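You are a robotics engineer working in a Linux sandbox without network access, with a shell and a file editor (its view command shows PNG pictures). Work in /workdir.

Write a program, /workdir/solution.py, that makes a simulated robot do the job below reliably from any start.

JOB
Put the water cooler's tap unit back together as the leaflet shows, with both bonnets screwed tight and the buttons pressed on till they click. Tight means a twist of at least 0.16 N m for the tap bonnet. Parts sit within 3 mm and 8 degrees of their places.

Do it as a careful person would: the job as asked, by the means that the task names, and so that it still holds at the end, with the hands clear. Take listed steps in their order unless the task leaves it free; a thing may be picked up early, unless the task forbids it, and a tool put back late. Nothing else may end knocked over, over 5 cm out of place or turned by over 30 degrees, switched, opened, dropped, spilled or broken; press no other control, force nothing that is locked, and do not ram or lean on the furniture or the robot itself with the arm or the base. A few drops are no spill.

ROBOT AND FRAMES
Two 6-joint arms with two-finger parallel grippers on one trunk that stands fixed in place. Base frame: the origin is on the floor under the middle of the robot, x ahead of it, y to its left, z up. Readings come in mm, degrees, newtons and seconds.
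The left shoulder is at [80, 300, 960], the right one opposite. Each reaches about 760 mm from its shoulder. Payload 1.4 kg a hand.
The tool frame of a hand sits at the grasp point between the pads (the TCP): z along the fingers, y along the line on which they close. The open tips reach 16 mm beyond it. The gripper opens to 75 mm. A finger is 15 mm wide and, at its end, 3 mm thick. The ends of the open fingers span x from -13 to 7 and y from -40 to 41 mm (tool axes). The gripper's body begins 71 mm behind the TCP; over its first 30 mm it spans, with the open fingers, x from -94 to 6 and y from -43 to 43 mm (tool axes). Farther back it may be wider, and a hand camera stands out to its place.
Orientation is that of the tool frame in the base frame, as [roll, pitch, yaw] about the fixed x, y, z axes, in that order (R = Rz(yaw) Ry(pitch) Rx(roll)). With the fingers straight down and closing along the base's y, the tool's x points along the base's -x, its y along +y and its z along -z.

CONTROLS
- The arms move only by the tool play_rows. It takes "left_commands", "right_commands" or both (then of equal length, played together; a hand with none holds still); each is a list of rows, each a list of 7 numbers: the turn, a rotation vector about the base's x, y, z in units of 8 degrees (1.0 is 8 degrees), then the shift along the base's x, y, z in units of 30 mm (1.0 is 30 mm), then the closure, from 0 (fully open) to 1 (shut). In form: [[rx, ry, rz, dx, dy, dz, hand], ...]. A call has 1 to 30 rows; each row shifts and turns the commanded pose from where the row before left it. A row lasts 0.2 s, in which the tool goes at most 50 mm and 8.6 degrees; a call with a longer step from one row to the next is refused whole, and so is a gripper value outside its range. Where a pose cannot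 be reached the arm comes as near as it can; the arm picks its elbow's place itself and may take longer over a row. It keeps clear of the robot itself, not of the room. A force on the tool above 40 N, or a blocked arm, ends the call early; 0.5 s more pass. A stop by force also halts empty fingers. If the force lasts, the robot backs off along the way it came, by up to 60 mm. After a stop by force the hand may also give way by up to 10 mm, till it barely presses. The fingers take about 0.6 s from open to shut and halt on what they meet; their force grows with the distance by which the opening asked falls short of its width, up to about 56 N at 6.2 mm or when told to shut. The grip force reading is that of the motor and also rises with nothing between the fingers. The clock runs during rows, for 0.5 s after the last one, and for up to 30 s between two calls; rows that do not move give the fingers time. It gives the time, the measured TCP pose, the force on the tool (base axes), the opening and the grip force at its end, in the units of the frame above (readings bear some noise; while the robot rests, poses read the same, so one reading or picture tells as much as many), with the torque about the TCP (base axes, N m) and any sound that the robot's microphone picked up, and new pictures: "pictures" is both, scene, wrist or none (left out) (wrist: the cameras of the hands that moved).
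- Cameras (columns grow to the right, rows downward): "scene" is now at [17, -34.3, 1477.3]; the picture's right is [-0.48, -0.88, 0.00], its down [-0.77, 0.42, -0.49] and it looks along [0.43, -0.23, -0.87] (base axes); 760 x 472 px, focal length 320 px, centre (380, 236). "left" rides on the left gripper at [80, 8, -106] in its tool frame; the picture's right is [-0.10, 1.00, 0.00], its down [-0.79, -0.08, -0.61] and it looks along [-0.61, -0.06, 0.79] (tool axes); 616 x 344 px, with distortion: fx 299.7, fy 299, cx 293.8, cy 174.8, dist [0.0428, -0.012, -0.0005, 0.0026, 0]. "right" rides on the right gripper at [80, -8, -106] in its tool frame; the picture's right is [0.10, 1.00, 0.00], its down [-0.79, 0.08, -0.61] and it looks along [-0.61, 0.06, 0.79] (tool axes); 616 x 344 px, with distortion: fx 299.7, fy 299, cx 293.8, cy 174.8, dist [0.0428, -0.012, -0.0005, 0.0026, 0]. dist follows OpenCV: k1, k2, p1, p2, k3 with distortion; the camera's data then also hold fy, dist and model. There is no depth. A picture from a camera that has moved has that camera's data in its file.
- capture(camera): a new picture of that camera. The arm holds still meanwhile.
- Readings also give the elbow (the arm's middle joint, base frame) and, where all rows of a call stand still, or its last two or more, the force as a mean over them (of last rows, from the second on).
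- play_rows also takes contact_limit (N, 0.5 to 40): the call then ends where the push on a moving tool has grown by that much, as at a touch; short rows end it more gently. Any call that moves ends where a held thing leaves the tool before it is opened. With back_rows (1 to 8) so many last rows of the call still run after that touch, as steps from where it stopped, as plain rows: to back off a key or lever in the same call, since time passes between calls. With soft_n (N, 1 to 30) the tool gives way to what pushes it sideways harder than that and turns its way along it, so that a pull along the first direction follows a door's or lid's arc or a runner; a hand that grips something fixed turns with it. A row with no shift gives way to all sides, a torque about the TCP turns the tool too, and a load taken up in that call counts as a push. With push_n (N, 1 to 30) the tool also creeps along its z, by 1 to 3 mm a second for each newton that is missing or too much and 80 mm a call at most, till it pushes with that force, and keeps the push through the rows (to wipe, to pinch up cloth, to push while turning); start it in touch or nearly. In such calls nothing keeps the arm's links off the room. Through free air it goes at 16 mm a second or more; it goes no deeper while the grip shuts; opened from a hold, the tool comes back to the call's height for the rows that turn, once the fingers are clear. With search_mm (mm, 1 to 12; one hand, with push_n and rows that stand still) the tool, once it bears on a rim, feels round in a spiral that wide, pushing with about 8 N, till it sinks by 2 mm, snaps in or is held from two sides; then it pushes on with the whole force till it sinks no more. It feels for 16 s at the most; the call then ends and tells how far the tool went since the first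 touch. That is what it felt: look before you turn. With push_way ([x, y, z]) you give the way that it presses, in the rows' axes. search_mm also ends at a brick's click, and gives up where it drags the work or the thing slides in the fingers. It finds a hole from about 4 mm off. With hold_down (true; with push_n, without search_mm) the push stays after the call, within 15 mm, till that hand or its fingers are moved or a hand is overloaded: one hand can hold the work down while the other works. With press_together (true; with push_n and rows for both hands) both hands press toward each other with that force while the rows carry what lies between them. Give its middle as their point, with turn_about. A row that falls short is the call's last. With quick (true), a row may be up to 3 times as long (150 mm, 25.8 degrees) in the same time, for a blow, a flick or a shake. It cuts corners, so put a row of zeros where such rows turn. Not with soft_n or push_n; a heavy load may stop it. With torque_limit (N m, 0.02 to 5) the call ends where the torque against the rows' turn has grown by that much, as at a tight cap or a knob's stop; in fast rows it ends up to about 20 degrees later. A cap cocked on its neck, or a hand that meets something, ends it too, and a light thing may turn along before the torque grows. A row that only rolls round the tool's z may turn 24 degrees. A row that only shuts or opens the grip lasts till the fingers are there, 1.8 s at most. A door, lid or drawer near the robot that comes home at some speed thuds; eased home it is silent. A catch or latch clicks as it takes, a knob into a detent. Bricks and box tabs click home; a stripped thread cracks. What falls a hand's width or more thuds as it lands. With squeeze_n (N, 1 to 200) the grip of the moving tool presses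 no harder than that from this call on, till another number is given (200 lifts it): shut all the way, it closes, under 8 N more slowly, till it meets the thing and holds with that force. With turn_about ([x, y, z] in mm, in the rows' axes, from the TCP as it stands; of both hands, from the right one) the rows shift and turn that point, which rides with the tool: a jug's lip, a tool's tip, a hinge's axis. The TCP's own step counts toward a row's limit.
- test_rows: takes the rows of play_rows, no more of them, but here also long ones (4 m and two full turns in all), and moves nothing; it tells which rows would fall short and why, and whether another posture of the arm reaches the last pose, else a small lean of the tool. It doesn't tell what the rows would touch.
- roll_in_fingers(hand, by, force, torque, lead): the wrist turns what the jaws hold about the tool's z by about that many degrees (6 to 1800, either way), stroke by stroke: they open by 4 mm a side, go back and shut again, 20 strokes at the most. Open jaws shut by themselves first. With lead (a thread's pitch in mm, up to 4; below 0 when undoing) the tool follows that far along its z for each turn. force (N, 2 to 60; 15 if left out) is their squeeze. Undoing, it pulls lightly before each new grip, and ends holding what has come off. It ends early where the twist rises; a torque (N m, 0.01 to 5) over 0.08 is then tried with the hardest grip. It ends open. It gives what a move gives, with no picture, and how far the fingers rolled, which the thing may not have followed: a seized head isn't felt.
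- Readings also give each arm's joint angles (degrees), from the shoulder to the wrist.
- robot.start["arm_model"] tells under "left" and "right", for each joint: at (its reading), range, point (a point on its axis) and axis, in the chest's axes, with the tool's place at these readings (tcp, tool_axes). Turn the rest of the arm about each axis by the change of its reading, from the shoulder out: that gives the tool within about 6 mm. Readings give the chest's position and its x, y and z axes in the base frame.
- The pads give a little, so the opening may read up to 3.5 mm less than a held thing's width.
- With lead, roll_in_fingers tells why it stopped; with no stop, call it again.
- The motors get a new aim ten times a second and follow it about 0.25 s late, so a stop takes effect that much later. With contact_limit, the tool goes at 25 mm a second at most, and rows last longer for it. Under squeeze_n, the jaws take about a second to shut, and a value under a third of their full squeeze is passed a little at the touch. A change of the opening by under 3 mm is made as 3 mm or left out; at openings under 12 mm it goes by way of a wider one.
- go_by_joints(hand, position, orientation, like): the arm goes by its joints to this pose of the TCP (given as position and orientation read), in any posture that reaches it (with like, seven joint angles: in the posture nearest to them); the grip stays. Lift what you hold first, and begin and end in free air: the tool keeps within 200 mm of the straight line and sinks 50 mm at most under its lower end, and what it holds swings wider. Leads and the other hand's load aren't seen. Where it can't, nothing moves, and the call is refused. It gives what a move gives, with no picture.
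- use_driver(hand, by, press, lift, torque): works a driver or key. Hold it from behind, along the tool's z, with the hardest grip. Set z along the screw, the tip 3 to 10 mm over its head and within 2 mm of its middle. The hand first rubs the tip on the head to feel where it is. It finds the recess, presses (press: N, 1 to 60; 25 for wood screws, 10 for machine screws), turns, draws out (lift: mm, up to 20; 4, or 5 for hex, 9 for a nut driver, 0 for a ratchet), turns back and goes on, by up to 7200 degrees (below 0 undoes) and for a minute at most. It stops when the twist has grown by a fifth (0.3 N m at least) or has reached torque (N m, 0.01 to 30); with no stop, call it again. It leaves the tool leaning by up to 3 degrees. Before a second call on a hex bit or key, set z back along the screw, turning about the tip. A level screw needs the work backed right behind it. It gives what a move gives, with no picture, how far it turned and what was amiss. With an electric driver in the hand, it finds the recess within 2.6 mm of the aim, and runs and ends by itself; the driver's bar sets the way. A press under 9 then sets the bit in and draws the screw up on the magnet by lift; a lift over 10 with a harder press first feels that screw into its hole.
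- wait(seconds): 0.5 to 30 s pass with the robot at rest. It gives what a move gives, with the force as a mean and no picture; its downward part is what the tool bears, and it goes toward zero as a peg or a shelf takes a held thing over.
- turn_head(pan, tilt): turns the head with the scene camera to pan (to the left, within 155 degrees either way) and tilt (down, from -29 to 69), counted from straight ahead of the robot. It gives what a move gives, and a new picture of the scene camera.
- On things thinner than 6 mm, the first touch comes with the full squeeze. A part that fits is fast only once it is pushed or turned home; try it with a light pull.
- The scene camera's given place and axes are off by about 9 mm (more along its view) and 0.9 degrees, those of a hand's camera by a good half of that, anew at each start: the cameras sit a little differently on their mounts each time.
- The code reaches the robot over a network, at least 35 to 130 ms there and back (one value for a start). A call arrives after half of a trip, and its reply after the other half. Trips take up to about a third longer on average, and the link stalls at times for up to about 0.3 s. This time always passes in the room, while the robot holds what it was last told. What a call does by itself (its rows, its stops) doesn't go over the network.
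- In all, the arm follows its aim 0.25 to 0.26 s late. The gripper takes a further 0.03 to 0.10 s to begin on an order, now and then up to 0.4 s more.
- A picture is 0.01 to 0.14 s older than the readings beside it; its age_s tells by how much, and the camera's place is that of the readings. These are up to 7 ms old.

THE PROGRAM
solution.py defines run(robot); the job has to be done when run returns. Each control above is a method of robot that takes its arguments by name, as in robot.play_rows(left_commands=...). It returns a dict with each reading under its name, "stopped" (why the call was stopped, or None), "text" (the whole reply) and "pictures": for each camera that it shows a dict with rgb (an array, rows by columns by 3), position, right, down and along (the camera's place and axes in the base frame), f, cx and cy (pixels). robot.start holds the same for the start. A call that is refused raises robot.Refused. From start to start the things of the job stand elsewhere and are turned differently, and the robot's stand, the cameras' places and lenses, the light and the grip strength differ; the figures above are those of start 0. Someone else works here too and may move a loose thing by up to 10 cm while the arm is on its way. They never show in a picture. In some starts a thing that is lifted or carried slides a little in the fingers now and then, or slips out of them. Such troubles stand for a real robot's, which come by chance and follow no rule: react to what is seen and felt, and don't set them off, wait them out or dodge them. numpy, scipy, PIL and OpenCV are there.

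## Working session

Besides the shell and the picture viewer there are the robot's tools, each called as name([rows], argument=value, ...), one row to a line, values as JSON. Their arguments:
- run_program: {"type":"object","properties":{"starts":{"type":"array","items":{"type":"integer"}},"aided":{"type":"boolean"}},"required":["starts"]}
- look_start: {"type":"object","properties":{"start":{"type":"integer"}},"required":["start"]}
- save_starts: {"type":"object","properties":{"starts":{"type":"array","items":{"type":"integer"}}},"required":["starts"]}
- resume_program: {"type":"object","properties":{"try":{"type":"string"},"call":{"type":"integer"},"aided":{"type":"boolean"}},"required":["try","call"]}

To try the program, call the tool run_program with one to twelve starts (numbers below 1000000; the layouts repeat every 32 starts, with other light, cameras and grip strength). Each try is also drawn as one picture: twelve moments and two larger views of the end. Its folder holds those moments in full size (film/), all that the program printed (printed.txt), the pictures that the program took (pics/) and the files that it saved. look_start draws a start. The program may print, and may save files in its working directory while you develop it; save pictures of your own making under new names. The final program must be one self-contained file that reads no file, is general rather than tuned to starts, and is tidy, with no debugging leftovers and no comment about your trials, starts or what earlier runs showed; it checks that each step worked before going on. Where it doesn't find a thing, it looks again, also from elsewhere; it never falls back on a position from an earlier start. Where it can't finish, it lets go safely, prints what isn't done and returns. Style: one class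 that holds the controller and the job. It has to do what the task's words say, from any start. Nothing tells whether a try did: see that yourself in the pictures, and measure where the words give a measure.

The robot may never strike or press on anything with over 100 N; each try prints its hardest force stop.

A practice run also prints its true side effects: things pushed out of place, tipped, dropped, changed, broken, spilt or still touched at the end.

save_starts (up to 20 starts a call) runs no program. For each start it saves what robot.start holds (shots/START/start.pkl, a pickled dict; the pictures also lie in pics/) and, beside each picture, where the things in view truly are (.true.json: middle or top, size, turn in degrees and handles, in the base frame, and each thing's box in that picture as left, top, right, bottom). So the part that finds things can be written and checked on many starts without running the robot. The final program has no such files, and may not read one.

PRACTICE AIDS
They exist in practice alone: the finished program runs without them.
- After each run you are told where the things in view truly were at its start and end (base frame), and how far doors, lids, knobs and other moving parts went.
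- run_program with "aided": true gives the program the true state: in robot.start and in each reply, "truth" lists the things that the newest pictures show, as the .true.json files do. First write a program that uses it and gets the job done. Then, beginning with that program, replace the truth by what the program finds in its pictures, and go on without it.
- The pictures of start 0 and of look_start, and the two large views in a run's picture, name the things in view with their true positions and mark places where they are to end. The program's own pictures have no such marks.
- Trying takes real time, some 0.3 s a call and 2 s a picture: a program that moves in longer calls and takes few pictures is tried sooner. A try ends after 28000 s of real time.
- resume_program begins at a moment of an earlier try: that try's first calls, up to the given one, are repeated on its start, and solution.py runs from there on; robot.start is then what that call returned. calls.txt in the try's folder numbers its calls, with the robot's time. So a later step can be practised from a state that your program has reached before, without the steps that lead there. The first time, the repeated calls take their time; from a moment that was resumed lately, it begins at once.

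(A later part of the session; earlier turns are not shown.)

```bash
cd /workdir && wc -l src/*.py dev/x_*.py && cat src/f_job.py
```

```text
   352 src/a_geom.py
   230 src/b_models.py
    74 src/b_models_dev.py
   285 src/c_see.py
   280 src/d_move.py
   157 src/e_find.py
   224 src/e_plan.py
   676 src/f_job.py
   141 dev/x_dev.py
     3 dev/x_e1.py
    23 dev/x_e2.py
    16 dev/x_e3.py
    20 dev/x_e4.py
    28 dev/x_e5.py
     4 dev/x_e6.py
    31 dev/x_grip.py
     3 dev/x_run.py
    24 dev/x_settle.py
  2571 total

    # ------------------------------------------------------------ looking

    def observe(self, hand, target, prefer, ranges=(220, 290, 370), room=30, keep_clear=(), below=0.18):
        """Brings a hand's camera to see the target clear of the fingers, along a line that prefer rates high."""
        if hand.opening < 70:
            self.set_opening(hand, 75)
        obstacles, screens = (np.array([*self.obstacles(hand, without), *keep_clear]) for without in ((), [self.other(hand).held]))
        points, camera, options = self.hand_points(hand.opening), self.local(hand.camera), []
        ray = camera[:3, :3] @ unit(np.array([0, -below, 1]))
        for distance, lean, swing in product(ranges, range(-24, 61, 12), range(-60, 61, 15)):
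            axes = tool_axes(azimuth(target - hand.shoulder) + swing * DEG, lean * DEG)
            frame = pose(axes, target - carry(axes, camera[:3, 3] + distance * ray))
            joints = backward(self.base(hand), frame)
            if self.spare(hand, joints, frame) > 4:
                ease = 1 - 0.05 * joints[4] ** 2 - 0.05 * joints[5] ** 2 - max(55 - joints[2] / DEG, 0) / 100
                options.append((prefer(carry(axes, ray)) * ease / distance ** 0.7, frame, joints))
        failures = 0
        for _, frame, joints in sorted(options, key=lambda option: -option[0]):
            sight = np.linspace((frame @ camera)[:3, 3], target, 60)[:-8]
            if distances(screens, sight).min() > 4 and self.clearance(hand, joints, points, obstacles, 70) > room:
                failures += 1
                if self.travel(hand, frame, ROOMS[:2]) or failures == 3:
                    break
        return failures and np.abs(self.miss(hand, frame, PAD)[3:]).max() < 30

    def recheck(self, views, thing, others=()):
        """Fits a thing where it should be and, if that fits badly, where it may have slid to.

        Returns whether the pictures show it, or None where it is out of their sight.
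        """
        need, before = self.least_support(thing), (self.state, self.doubt.copy())
        support = self.fit(views, [thing, *others], need)
        if not 0 <= support < need + 0.25:
            return True if support > 0 else None
        after, (self.state, self.doubt) = (self.state, self.doubt), before
        if thing is self.unit:
            self.loosen(thing, (0, 0, 3), (5, 5, 0))
            if views[0].camera.parent.arm:
                drift = views[0].camera.parent.states[6:12]
                self.doubt[drift, drift] += (2 * DRIFT) ** 2
        elif thing.parent.arm:
            self.loosen(thing, (2, 8, 2), (4, 0.4, 4), PAD)
        elif thing.parent is self.unit:
            self.loosen(thing, (6, 6, 2), (2, 2, 4))
        else:
            tilt = 2.5 * (thing.model.radius > 50)
            self.loosen(thing, (tilt, tilt, 10), (8, 8, tilt), carry(self.local(thing), thing.model.middle))
        better = max(support, need) + 0.12
        if self.fit(views, [thing, *others], better, 2) >= better and (thing is self.unit or self.is_plausible(thing)):
            return True
        self.state, self.doubt = after
        return bool(support >= need)

    def is_plausible(self, part):
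        """Whether a part can be where it is believed: between the pads, near its seat, or above the table."""
        if part.parent is self.mat:
            return self.bottom(part) > -2.5
        if part.parent is self.unit:
            return np.hypot(*self.state[part.states[3:5]]) < 4 + part.model.radius / 4.5
        return np.linalg.norm(carry(self.local(part) @ part.parent.move.grasp.hold, PAD) - PAD) < 4 + part.model.radius / 5

    @staticmethod
    def least_support(thing):
        return 0.35 if thing.name in ('pan', 'spring') else 0.5

    def sight(self, hand):
        """Takes a picture and places the camera by the unit and mat."""
        view = self.look(hand.camera)
        if hand.opening > 4 and not hand.held:
            self.fit([view], hand.fingers)
        self.recheck([view], self.unit, [self.mat])
        return view

    def study(self, part, hands, guide=None):
        """Fits a part to fresh pictures of these hands' cameras. Returns whether they show it."""
        views = [self.sight(hand) for hand in hands]
        if guide:
            self.fit(views, [guide], self.least_support(guide))
        return self.recheck(views, part)

    def look_from_head(self):
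        for hand in self.hands:
            self.park(hand)
        return self.open_view('scene', self.take_reply(self.robot.turn_head(pan=0, tilt=58))['pictures']['scene'])

    def look_down(self, target, ranges, floor=0):
        """Charted pictures, one or none, of a place from above."""
        for hand in sorted(self.hands, key=lambda hand: -hand.side * target[1]):
            self.park(self.other(hand))
            if not hand.held and self.observe(hand, target, lambda ray: ray[2] ** 2, ranges):
                return [self.chart(self.sight(hand), floor)]
        return []

    def calibrate(self, hand):
        """Learns an arm's errors from pictures of the unit."""
        good = 0
        for x, y, slope in ((-60, 40, 0.6), (0, 0, 0.85), (-40, 90, 0.5), (-100, 0, 0.8), (-60, -40, 0.7)):
            target = carry(self.where(self.unit), [x, y * hand.side, 70])
            if self.observe(hand, target, lambda ray: 1 - abs(ray[2] + slope), (310, 380), 35 if good else 60):
                view = self.look(hand.camera)
                self.fit([view], hand.fingers)
                good += self.fit([view], [self.unit, self.mat], 0.76, 12) >= 0.76
                if good == 2:
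                    return
        self.insist(good, f'the {hand.name} camera did not find the unit')

    def survey(self):
        """Finds the unit, the arms' errors and the parts."""
        for _ in range(3):
            overview = self.look_from_head()
            if self.find_mat(overview):
                break
        self.loosen(self.mat, 0, (6, 6, 0))
        views = []
        for hand in self.hands:
            self.park(self.other(hand))
            self.calibrate(hand)
        for side, (x, y) in product((-1, 1), SURVEY_SPOTS):
            views += self.look_down(carry(self.where(self.mat), [x, y * side, 10]), (310, 380))
        views.append(self.overview())
        for part in self.parts:
            found = self.locate(views, part, RESTS[part.kind][:1])
            if found and found[0][0] > 1.5 and part.kind != 'bonnet':
                self.lay(part, found[0][1], 3, 1.5)
            else:
                self.inspect(views, part, found, RESTS[part.kind][:1])
        for part in self.parts:
            if not part.known:
                self.hunt(part, views)
        self.surveyed = True

    def inspect(self, views, part, found, rests):
        """Looks closely at likely places of a part, and adds the pictures to the views."""
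        for _, frame in found:
            close = [] if part.known else self.look_down(carry(frame, part.model.middle), (210, 260, 320), views[0].floor)
            views += close
            if close:
                self.confirm(close[0], part, frame, rests)

    def overview(self):
        view = self.look_from_head()
        self.recheck([view], self.unit, [self.mat])
        return self.chart(view)

    def hunt(self, part, views=()):
        """Looks for a part from more and more places, beginning where it was last seen."""
        mat, last, views = self.where(self.mat), self.where(part)[:3, 3], [*views] or [self.overview()]
        spots = [carry(mat, [x, y * side, 10]) for x, y in SURVEY_SPOTS + SPARE_SPOTS for side in (1, -1)]
        spots = sorted([last * [1, 1, 0] + (TABLE + 10) * Z, *spots], key=lambda spot: np.linalg.norm(spot - last))
        for first in range(0, len(spots), 3):
            for spot in spots[first:first + 3]:
                views += self.look_down(spot, (310, 380))
            self.inspect(views, part, self.locate(views, part, RESTS[part.kind]), RESTS[part.kind])
            if part.known:
                return

    def search_seat(self, part, side):
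        """Looks with both hands for a part that has come to rest on its seat, or askew over it."""
        home, need = self.where(self.unit) @ seat(part.kind, side), self.least_support(part) + 0.2
        doubt = ((5, 6, 5), (8, 8, 3)) if part.model.radius > 50 else ((5, 5, 0), (1.5, 1.5, 4))
        for hand in self.hands:
            self.observe(hand, carry(home, part.model.middle), lambda ray: 1 - abs(ray[2] + 0.6))
        views = [self.sight(hand) for hand in self.hands]
        for rise in (0, 5, 10):
            self.put(part, self.unit, shift(z=rise) @ home, *doubt)
            fits = self.fit(views, [part], need, 6) >= need
            part.known = fits and self.is_plausible(part) and self.misplacement(part, side)[1] > -3.5
            if part.known:
                return

    def seek(self, part, side):
        """Looks for a lost part on the table and on the unit, first where it was last seen."""
        over_unit = self.bottom(part) > 11 and (np.abs(self.middle(part) - self.where(self.unit)[:3, 3])[:2] < (75, 120)).all()
        if not over_unit:
            self.hunt(part)
        if not part.known:
            self.search_seat(part, side)
        if not part.known and ('pan', 0) in self.placed:
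            self.search_tray(part)
        if not part.known and over_unit:
            self.hunt(part)

    def search_tray(self, part):
        """Looks for a part that has fallen into the pan or onto the grille."""
        floor, views = 40 if ('grille', 0) in self.placed else 14.2, []
        for y in (-50, 50):
            views += self.look_down(carry(self.where(self.unit), [0, y, floor + 14]), (240, 310), floor)
        rests = [shift(z=floor) @ rest for rest in RESTS[part.kind]]
        if views:
            self.inspect(views, part, self.locate(views, part, rests), rests)

    # ------------------------------------------------------------ taking and laying down

    def approach(self, hand, part, hold, opening):
        """Brings the open fingers round a part, looking at it on the way."""
        def goal(distance):
            return self.backed_off(self.where(part) @ hold, distance)

        self.park(self.other(hand))
        self.set_opening(hand, opening)
        planned = goal(0)
        self.setbacks.append(planned)
        self.insist(self.travel(hand, goal(75)) or self.travel(hand, goal(50)), f'found no way to the {part.name}')
        for distance in (30, 8, 0):
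            if part.parent is self.mat:
                self.loosen(part, 0, (0.5, 0.5, 0))
            if self.study(part, [hand]) is False and part.parent is self.mat:
                part.known, doubted, part.doubted = distance < 30, part.doubted, True
                self.insist(doubted, f'the {part.name} has moved')
            self.insist(part.known and np.linalg.norm((goal(0) - planned)[:3, 3]) < 10, f'the {part.name} has moved')
            self.insist(not distance or self.glide(hand, goal(distance), contact_limit=15), f'the way to the {part.name} is blocked')
            self.settle(hand, goal(distance), PAD, (2, 2, 2, 1.5, 1.5, 1.5) if distance else (1.5, 1.5, 1.5, 0.8, 0.8, 0.8), 5)
            off = np.abs(self.miss(hand, goal(distance), PAD)[3:]).max()
            self.insist(off < 3 + distance / 5, f'the hand did not reach the {part.name}')

    def shut(self, hand, part, grasp):
        self.set_opening(hand, 0, squeeze_n=SQUEEZE[part.kind])
        if not self.grips(hand, grasp.width) or SQUEEZE[part.kind] < 200:
            self.set_opening(hand, 0)
        if not self.grips(hand, grasp.width):
            self.set_opening(hand, max(hand.opening + 3, grasp.width) + 2 * GAP)
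            part.misses.append(carry(self.local(part), part.model.middle))
            part.known = len(part.misses) < 2 or any(part is seated for seated in self.placed.values())
            self.insist(False, f'the fingers missed the {part.name}')

    def take(self, move):
        hand, part, grasp = move.hand, move.part, move.grasp
        self.approach(hand, part, move.spin @ grasp.hold, grasp.width + 2 * self.gap())
        self.shut(hand, part, grasp)
        self.setbacks.pop()
        part.misses.clear()
        lift = SEATS[part.kind][1] + 8 if part.parent is self.unit else 20
        if part.parent is self.mat and self.bottom(part) < 12:
            part.home = self.local(part)
        part.doubted = False
        off = inverse(self.where(hand)) @ self.where(part) @ move.spin @ grasp.hold
        centred = pose(turn(Y * rotation_vector(off)[1]), carry(off, PAD) * [1, 0, 1]) @ shift(*-PAD)
        self.put(part, hand, self.where(hand) @ centred @ inverse(grasp.hold), (0.7, 1.5, 0.7), (0.6, 0.25, 0.6), PAD)
        hand.held, hand.move = part, move
        self.carry_on(move, self.glide(hand, shift(z=lift) @ self.where(hand)))
        self.glide(hand, self.backed_off(self.where(hand), 30))
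        self.carry_on(move, True)
        self.study(part, [hand])

    def drag(self, move):
        """Hooks a fingertip over a part's rear edge and draws it over the table."""
        hand, part = move.hand, move.part
        self.approach(hand, part, move.hold, DRAG_OPENING)
        part.drags += 1
        self.press(hand, 3, move.tip)
        path = self.line(hand, shift(*move.pull) @ move.sink @ self.where(part) @ move.hold, stride=2.5)
        self.insist(not np.isnan(path).any(), 'the drag is out of reach')
        self.follow(hand, path, learn=False, lead=np.array([self.bend(hand, joints, 1.5, move.tip) for joints in path]))
        self.let_up(hand)
        self.lay(part, shift(*move.pull) @ self.where(part), 0, 0)
        self.glide(hand, shift(*-0.1 * move.pull + 45 * Z) @ self.where(hand), learn=False)
        part.known = False

    def carry_on(self, move, arrived):
        """Checks a stage of a carry, and allows for a little sliding in the fingers."""
        self.insist(arrived, f'the way with the {move.part.name} is blocked')
        self.loosen(move.part, (0.2, 1, 0.2), (0.4, 0.05, 0.4), PAD)

    def destination(self, move):
        """Where the part is to go. A seat follows the part that it rests on or slides over."""
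        if move.side is None:
            return self.where(self.mat) @ move.target
        frame = np.eye(4)
        if move.guide:
            guide = self.local(move.guide)
            top = carry(guide, Z * move.guide.model.corners[:, 2].max())
            frame = shift(top[0], top[1] - move.side * TAP_SPACING) @ turn(Z * azimuth(guide[:3, 0]) * (not move.side))
        return self.where(self.unit) @ frame @ move.aside @ move.target
< truncated lines 295-410 >
...sed and swung back (degrees)."""
        toe = carry(move.target, move.toe)
        move.aside = shift(*toe + [back, -move.end * inward, 0]) @ turn(move.end * np.array([-roll, 0, yaw]) * DEG) @ shift(*-toe)

    def slot_in(self, move):
        """Sinks a long part by one corner, slides that to the end wall and then lets the other end down.

        Once the wall is felt, the aim stays just behind it, since a harder push makes the corner climb.
        """
        (back, _, floor), hand, foot, inward = ENTRIES[move.part.kind], move.hand, self.foot(move), -2.5
        self.lower(move, floor, 1)
        for roll in (3, 2, -0.3):
            self.aim(move, back, inward, roll, 0.5)
            goal = self.goal(move, max(self.height(move) - 3, floor - 1))
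            self.nudge(hand, goal, foot, self.allowance(move, 1), learn=False)
            self.settle(hand, goal, foot, (0.5, 2, 0.6, 1.2, 1.6, 1.6), 1, learn=False)
            inward += max(move.end * self.miss(hand, goal, foot)[4] - 1, 0)

    def tuck(self, move):
        """Draws a tilted tray part forward under a light push till its low edge is at the rim, so that it falls in squarely."""
        hand, allowed = move.hand, (0.6, 2, 0.3, 0.5, 1.2, 1.2) if move.end else (2, 2, 8, 0.5, 0.5, 1)
        if move.end:
            self.watch(move)
        for pull in (1, 2):
            self.aim(move, -pull * TUCKS[move.part.kind], -0.4, -0.2, 0)
            goal, foot = self.goal(move, max(self.height(move) - 1, ENTRIES[move.part.kind][2] + 0.5)), self.foot(move)
            goal = shift(y=-abs(move.end) * self.miss(hand, goal, foot)[4]) @ goal
            push = self.bend(hand, self.true_joints(hand), 1.5 * abs(move.end), foot)
            self.settle(hand, goal, foot, allowed, 2, learn=False, lead=push)
            blocked = self.miss(hand, goal, foot)[3] < -2.2
            self.watch(move)
            if blocked or self.low_edge(move)[:, 0].max() < 0.7:
                break

    def low_edge(self, move):
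        """For each end of a held part, how far its lowest front point is behind and above its place."""
        corners = move.part.model.corners[move.part.model.corners[:, 2] < 3]
        home = self.destination(move) @ inverse(move.aside @ move.target) @ seat(move.part.kind, move.side)
        placed = carry(inverse(home) @ self.where(move.part), corners)
        left = placed[:, 1] > placed[:, 1].mean()
        return np.array([placed[left].min(0), placed[~left].min(0)])[:, ::2] - corners.min(0)[::2]

    def is_home(self, move):
        """Whether a held part has clicked, or has sunk into its seat at both ends."""
        if move.part.kind == 'button':
            return 'snap' in self.sounds
        behind, above = self.low_edge(move).T
        highest, farthest = HOME[move.part.kind]
        return above.max() < highest and -max(farthest, 4) < behind.min() and behind.max() < farthest

    def mate(self, move):
        """Brings a held part home, trying again where it stays on a rim."""
        hand, part, depth = move.hand, move.part, SEATS[move.part.kind][1]
        if part.model.radius > 50:
            self.choose_corner(move)
        self.aim(move, *ENTRIES.get(part.kind, (0, 0))[:2], 3, 0.5)
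        self.park(self.other(hand))
        self.carry_on(move, any(self.travel(hand, self.goal(move, depth + rise)) for rise in (22, 14, 7)))
        self.study(part, [hand])
        self.carry_on(move, self.glide(hand, self.goal(move, depth + 6)))
        self.post_observer(move)
        self.setbacks.append(self.goal(move, 0))
        start, entry = self.local(self.unit), move.aside
        for _ in range(4):
            move.aside, self.sounds = entry, ''
            self.align(move, depth + 3)
            if part.kind == 'bonnet':
                self.lower(move, 22, 1)
                self.align(move, 20)
            if move.end:
                self.slot_in(move)
            elif self.insert(move):
                for force in PRESSES.get(part.kind, ()):
                    if 'snap' not in self.sounds:
                        self.press(hand, force, self.foot(move))
            self.let_up(hand)
            self.loosen(self.unit, (0, 0, 0.2), (0.3, 0.3, 0))
            self.doubt[hand.states[6:12], hand.states[6:12]] += BACKLASH ** 2
            if move.side and move.guide:
                self.loosen(move.guide, (0, 0, 0.1), (0.3, 0.3, 0))
            self.carry_on(move, True)
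            self.tuck(move) if part.kind in TUCKS else self.watch(move)
            if self.is_home(move):
                return
            self.carry_on(move, self.glide(hand, shift(z=depth + 5 - self.height(move)) @ self.where(hand), learn=False))
            self.insist(self.unit_shift(start) < 10, f'the {part.name} drags the unit')
        self.insist(False, f'the {part.name} did not go home')

    def misplacement(self, part, side):
        """How far a part is from its seat: sideways and upward in mm, and its tilt in degrees."""
        off = inverse(self.where(self.unit) @ seat(part.kind, side)) @ self.where(part)
        middle = carry(off, part.model.middle) - part.model.middle
        return np.array([np.hypot(*middle[:2]), middle[2], np.arccos(min(off[2, 2], 1)) / DEG])

    def sits(self, part, side):
        return (self.misplacement(part, side) < SITS[part.kind]).all()

    def leave_seated(self, move):
        """Lets go of a part on its seat and checks that it sits, in doubt also from elsewhere."""
        part = move.part

        def expected():
            turns = (2, 1.5, 0.5) if part.model.radius > 50 else (3, 3, 0)
            return self.unit, self.where(self.unit) @ seat(part.kind, move.side), turns, (0.8, 0.8, 1.5)

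        self.release(move, *expected())
        seen = self.watch(move)
        for hand in self.hands:
            if not (seen and self.sits(part, move.side)) and self.observe(hand, self.middle(part), lambda ray: 1 - abs(ray[2] + 0.6)):
                self.put(part, *expected())
                seen = self.study(part, self.hands)
        part.known = seen
        self.insist(seen, f'the {part.name} fell off its seat')
        self.insist(self.sits(part, move.side), f'the {part.name} sits askew')
        if part.kind == 'pan':
            self.put(part, self.unit, expected()[1] @ shift(-PAN_PLAY), (0, 0, 0.15), (0.3, 0.5, 0.05))

    # ------------------------------------------------------------ screwing

    def twist(self, hand, part, angle, step, limit):
        """Turns the gripped bonnet clockwise, pressing it down. Gives the angle reached and whether it jammed."""
        axis, start = shift(*self.where(part)[:3, 3]), self.where(hand)
        path = [backward(self.base(hand), axis @ turn(-Z * turned) @ inverse(axis) @ start)
                for turned in np.linspace(0, angle, int(np.ceil(angle / DEG / step - 0.01)) + 1)]
        self.insist(not np.isnan(path).any(), 'the turn is out of reach')
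        force = next((force for force in (6, 3) if self.press(hand, force, PAD)), 0)
        bends = np.array([self.bend(hand, joints, force, PAD) for joints in path[1:]])
        done = self.follow(hand, path[1:], learn=False, lead=bends, torque_limit=limit)
        self.let_up(hand)
        return -rotation_vector(self.where(hand) @ inverse(start))[2], not done

    def start_thread(self, move):
        """Gives the bonnet its first turn as far as there is room, then lets go."""
        hand, part = move.hand, move.part
        self.park(self.other(hand))
        axis, obstacles, angle = shift(*self.where(part)[:3, 3]), self.obstacles(hand), 0
        while angle < 60 * DEG and self.rate_pose(hand, axis @ turn(-Z * (angle + 10 * DEG)) @ inverse(axis) @ self.where(hand),
                                                  STROKE_OPENING, obstacles):
            angle += 10 * DEG
        if angle:
            self.twist(hand, part, angle, 2, 0.2)
        self.release(move, self.unit, self.where(self.unit) @ shift(z=7) @ seat('bonnet', move.side), (1, 1, 0), (0.4, 0.4, 2))

    def screw(self, part, side):
        """Turns a bonnet down stroke by stroke, till a fresh grip can't turn it any farther."""
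        hand, grasp, first, last = self.plan_strokes(part)

        def tool(spin):
            return shift(*self.where(part)[:3, 3]) @ turn(Z * spin) @ grasp.hold

        self.approach(hand, part, inverse(self.where(part)) @ tool(first), STROKE_OPENING)
        jammed, total = False, 0
        while total < 5.5 * 2 * np.pi:
            self.shut(hand, part, grasp)
            yaw = azimuth(self.local(self.unit)[:3, 0])
            if jammed:
                turned, tight = self.twist(hand, part, 12 * DEG, 0.6, 0.28)
            else:
                turned, tight = self.twist(hand, part, first - last, 3, 0.18)
            total += max(turned, 20 * DEG)
            self.set_opening(hand, STROKE_OPENING)
            self.loosen(self.unit, (0, 0, 1.5 if jammed or tight else 0.3), (0.4, 0.4, 0), carry(self.local(self.unit), self.local(part)[:3, 3]))
            self.loosen(part, 0, (0, 0, 0.5))
            if jammed or tight:
                self.study(part, [hand])
            dragged = yaw - azimuth(self.local(self.unit)[:3, 0]) > 2 * DEG
            if (jammed and tight or dragged) and self.misplacement(part, side)[1] < 1.5:
                self.withdraw(hand)
                return
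            jammed = tight and not jammed
            now = azimuth((self.where(hand) @ inverse(grasp.hold))[:3, 0])
            back = [backward(self.base(hand), tool(spin)) for spin in np.linspace(now, first, int(abs(first - now) / DEG / 6) + 2)[1:]]
            self.insist(not np.isnan(back).any() and self.follow(hand, back), 'the way round the bonnet is blocked')
            self.study(part, [hand])
            self.settle(hand, tool(first), PAD, (1.5, 1.5, 5, 0.8, 0.8, 1.5), 3)
        self.insist(False, 'the bonnet does not get tight')

    # ------------------------------------------------------------ the job

    def get_clear(self, hand):
        """Draws a hand that is close to something back along the line that gains the most room."""
        points, obstacles, here = self.hand_points(hand.opening, hand.held), self.obstacles(hand), self.where(hand)
        now, options = self.clearance(hand, self.true_joints(hand), points, obstacles), []
        goals = [self.backed_off(here, 45), shift(z=30) @ here, shift(*-40 * here[:3, 2]) @ here, shift(-40) @ here]
        for merit, goal in zip((3, 6 if hand.held else 0, 0, -3), goals):
            path = self.line(hand, goal)
            if not np.isnan(path).any():
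                room = [self.clearance(hand, joints, points, obstacles, 20) for joints in path]
                options.append((merit + np.mean(room) + 5 * min(min(room) - now, 0), goal))
        merit, goal = max(options, key=lambda option: option[0], default=(now, here))
        if now < 15 and merit > now + 1:
            self.glide(hand, goal, learn=False)

    def recover(self):
        """After trouble: gets both hands clear, and lays down what is still held if there is a place for it."""
        for hand in self.hands:
            part = hand.held
            if part and not self.grips(hand, hand.move.grasp.width):
                if self.pinches(hand):
                    self.let_go(hand)
                self.put(part, self.mat, self.where(part), 0, 0)
                part.known, hand.held = False, None
            self.get_clear(hand)
        for hand in self.hands:
            if hand.held:
                self.park(self.other(hand))
                stop = self.plan_stop(hand)
                if stop:
                    self.lay_down(stop)

    def let_go(self, hand):
        """Last resort for a held part: straight down till it rests on something."""
        part, hand.held = hand.held, None
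        self.glide(hand, shift(z=-self.bottom(part)) @ self.where(hand), learn=False, contact_limit=6)
        self.release(hand.move, self.mat, self.where(part), 0, 0)

    def fetch(self, name, side):
        """Takes a part for a step. Gives the carry that it is on; None if it was only dragged free, or already sits."""
        parts = [part for part in self.parts if part.name == name and not any(part is other for other in self.placed.values())]
        for part in parts:
            if not part.known:
                self.seek(part, side)
            if part.known and part.parent is self.unit and part.kind not in PRESSES and self.sits(part, side):
                self.placed[name, side] = part
                return None
        parts = [part for part in parts if part.parent is self.unit and part.known] or [part for part in parts if part.known]
        self.insist(parts, f'the {name} is not to be seen')
        for hand in self.hands:
            self.park(hand)
        move = self.plan(parts, side)
        if move.pull is not None:
            self.drag(move)
            return None
        self.take(move)
        return move

    def advance(self, name, side):
        """Makes one carry of a step. Returns whether the step is then done."""
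        self.recover()
        if not self.surveyed:
            self.survey()
        if (name, side) not in self.placed:
            move = next((hand.move for hand in self.hands if hand.held), None) or self.fetch(name, side)
            if move and move.side is None:
                self.lay_down(move)
            if not move or move.side is None:
                return False
            move.guide = self.placed.get((GUIDES.get(move.part.kind), side))
            self.mate(move)
            self.start_thread(move) if name == 'bonnet' else self.leave_seated(move)
            self.placed[name, side] = move.part
        if name == 'bonnet':
            self.screw(self.placed[name, side], side)
        return True

    def attempt(self, action, *arguments):
        """Gives what the action gives, or None where it runs into trouble."""
        try:
            return action(*arguments)
        except (RuntimeError, self.robot.Refused) as trouble:
            print(f'Trouble: {trouble}')
            return None

    def install(self, name, side):
        self.setbacks.clear()
        return any(self.attempt(self.advance, name, side) for _ in range(14))

    def __init__(self, robot):
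        self.robot, self.placed, self.surveyed, self.leeway, self.setbacks = robot, {}, False, 0, []
        self.set_up_beliefs(robot.start)
        self.set_up_motion(robot.start)

    def run(self):
        self.assemble(STEPS)

    def assemble(self, steps):
        for number, (name, side) in enumerate(steps):
            if not self.install(name, side):
                print('Not done:', ', '.join(name for name, _ in steps[number:]))
                break
        else:
            print('The tap unit is assembled.')
        self.attempt(self.recover)
        for hand in self.hands:
            if hand.held:
                self.attempt(self.let_go, hand)
            self.attempt(self.park, hand)
```

```bash
cd /workdir && sed -n 290,415p src/f_job.py
```

```text
        hand.held = None
        self.set_opening(hand, max(hand.opening, move.grasp.width) + 2 * GAP - 2)
        self.withdraw(hand)

    def withdraw(self, hand):
        if not self.glide(hand, self.backed_off(self.where(hand), 50)):
            self.get_clear(hand)

    def lay_down(self, move):
        hand, part = move.hand, move.part
        self.park(self.other(hand))
        self.carry_on(move, self.travel(hand, self.goal(move, 40)))
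        self.study(part, [hand])
        self.carry_on(move, self.glide(hand, self.goal(move, 10)))
        self.study(part, [hand])
        self.settle(hand, self.goal(move, 4), PAD, (1.5, 1.5, 3, 3, 3, 1), 4)
        self.lower(move, -0.5, 3)
        level = self.destination(move)
        self.release(move, self.mat, shift(*(self.where(part) - level)[:2, 3]) @ level, (0, 0, 3), (2, 2, 0.2))
        self.study(part, [hand])

    # ------------------------------------------------------------ seating

    def watch(self, move):
        """Looks at the part and its seat with both hands' cameras. The grille hides too much of the pan."""
        if move.end and move.hand.held:
            self.loosen(move.part, (0.3, 2, 0.3), (3, 0.3, 3), PAD)
        return self.study(move.part, self.hands, None if move.part.kind == 'grille' else move.guide)

    def post_observer(self, move):
        hand = move.hand
        target = self.destination(move)[:3, 3] + [0, -35 * hand.side * abs(move.end), min(SEATS[move.part.kind][1], 30)]
        across, steep = unit(carry(self.where(hand), PAD) - self.where(hand.camera)[:3, 3]), not move.side
        keep_clear = [bounds(self.goal(move, 0), piece.corners) for piece in PALM.pieces + STALK.pieces]
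        self.observe(self.other(hand), target, lambda ray: (1 - (ray @ across) ** 2) * np.hypot(*ray[:2]) ** 0.5
                     * (min(-ray[2], 0.7) if steep else 1), keep_clear=keep_clear, below=0.32 if move.end else 0.18)

    def align(self, move, height):
        """Holds the part over its seat, till fresh pictures no longer change the aim."""
        allowed = (0.7, 1.5, 0.4, 0.8, 0.8, 1.2) if move.end else (1.5, 1.5, 8, 0.35, 0.35, 1.2)
        places = []
        for _ in range(5):
            before = self.miss(move.hand, self.goal(move, height), self.foot(move))
            self.watch(move)
            places.append(self.local(self.unit))
            self.insist(self.unit_shift(places[0]) < 5, f'the hand with the {move.part.name} pushes the unit')
            change = self.miss(move.hand, self.goal(move, height), self.foot(move)) - before
            self.settle(move.hand, self.goal(move, height), self.foot(move), allowed)
            if np.hypot(*change[3:5]) < (1.2 if move.end else 0.7) and np.hypot(*before[3:5]) < 2:
                break

    def unit_shift(self, start):
        """How far either end of the unit has slid from an earlier pose on the mat."""
        return np.linalg.norm(carry(self.local(self.unit) - start, [-80 * Y, 80 * Y]), axis=1).max()

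    @staticmethod
    def allowance(move, play):
        return (1, 2, 0.5, play, play, 1.2) if move.part.model.radius > 50 else (2, 2, 8, play, play, 1.2)

    def lower(self, move, height, play=0.5):
        """Sinks the part in short steps, which keeps the push light, till it is at height or sinks no more."""
        stalls = 0
        while stalls < 2 and self.height(move) > height + 0.6:
            before = self.height(move)
            goal = self.goal(move, max(before - 4.5, height - 1 - stalls))
            self.nudge(move.hand, goal, self.foot(move), self.allowance(move, play), learn=False)
            stalls = stalls + 1 if self.height(move) > before - 0.7 else 0

    def feel(self, move):
        """Slides a part that stays on a rim round its aim with a light push. Returns whether it sank in."""
        hand, foot, rim = move.hand, self.foot(move), self.height(move)
        across = self.where(hand)[:3, 1] * [1, 1, 0]
        for along, aside in FEELS:
            goal = shift(*along * np.cross(across, Z) + aside * across) @ self.goal(move, self.height(move))
            push = self.bend(hand, self.true_joints(hand), 4 if move.part.kind == 'bonnet' else 2.5, foot)
            self.nudge(hand, goal, foot, self.allowance(move, 0.5), learn=False, lead=push)
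            if self.height(move) < rim - 2.3:
                move.aside = shift(*-self.miss(hand, self.goal(move, 0), foot)[3:5] / 2) @ move.aside
                return True
        self.let_up(hand)
        return False

    def insert(self, move):
        """Lowers a part till it has entered its seat, feeling for the way in wherever it catches."""
        for _ in range(3):
            self.lower(move, 0)
            if self.height(move) < ENTERED[move.part.kind] or not self.feel(move):
                break
        return self.height(move) < ENTERED[move.part.kind]

    @staticmethod
    def choose_corner(move):
        """Lets a long part lead with its front corner at the hand's end."""
        along = carry(move.target @ move.grasp.hold, PAD)[1]
        move.end = np.sign(along) if abs(along) > 10 else move.hand.side
        sole = move.part.model.corners[move.part.model.corners[:, 2] < 1].max(0)
        move.toe = sole * [-1, move.end, 0] * np.sign(move.target[1, 1])

    @staticmethod
    def aim(move, back, inward, roll, yaw):
        """Aims the leading point back and inward of its place, with the other end raised and swung back (degrees)."""
        toe = carry(move.target, move.toe)
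        move.aside = shift(*toe + [back, -move.end * inward, 0]) @ turn(move.end * np.array([-roll, 0, yaw]) * DEG) @ shift(*-toe)

    def slot_in(self, move):
        """Sinks a long part by one corner, slides that to the end wall and then lets the other end down.

        Once the wall is felt, the aim stays just behind it, since a harder push makes the corner climb.
        """
        (back, _, floor), hand, foot, inward = ENTRIES[move.part.kind], move.hand, self.foot(move), -2.5
        self.lower(move, floor, 1)
        for roll in (3, 2, -0.3):
            self.aim(move, back, inward, roll, 0.5)
            goal = self.goal(move, max(self.height(move) - 3, floor - 1))
            self.nudge(hand, goal, foot, self.allowance(move, 1), learn=False)
            self.settle(hand, goal, foot, (0.5, 2, 0.6, 1.2, 1.6, 1.6), 1, learn=False)
            inward += max(move.end * self.miss(hand, goal, foot)[4] - 1, 0)

    def tuck(self, move):
        """Draws a tilted tray part forward under a light push till its low edge is at the rim, so that it falls in squarely."""
        hand, allowed = move.hand, (0.6, 2, 0.3, 0.5, 1.2, 1.2) if move.end else (2, 2, 8, 0.5, 0.5, 1)
        if move.end:
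            self.watch(move)
        for pull in (1, 2):
            self.aim(move, -pull * TUCKS[move.part.kind], -0.4, -0.2, 0)
            goal, foot = self.goal(move, max(self.height(move) - 1, ENTRIES[move.part.kind][2] + 0.5)), self.foot(move)
```

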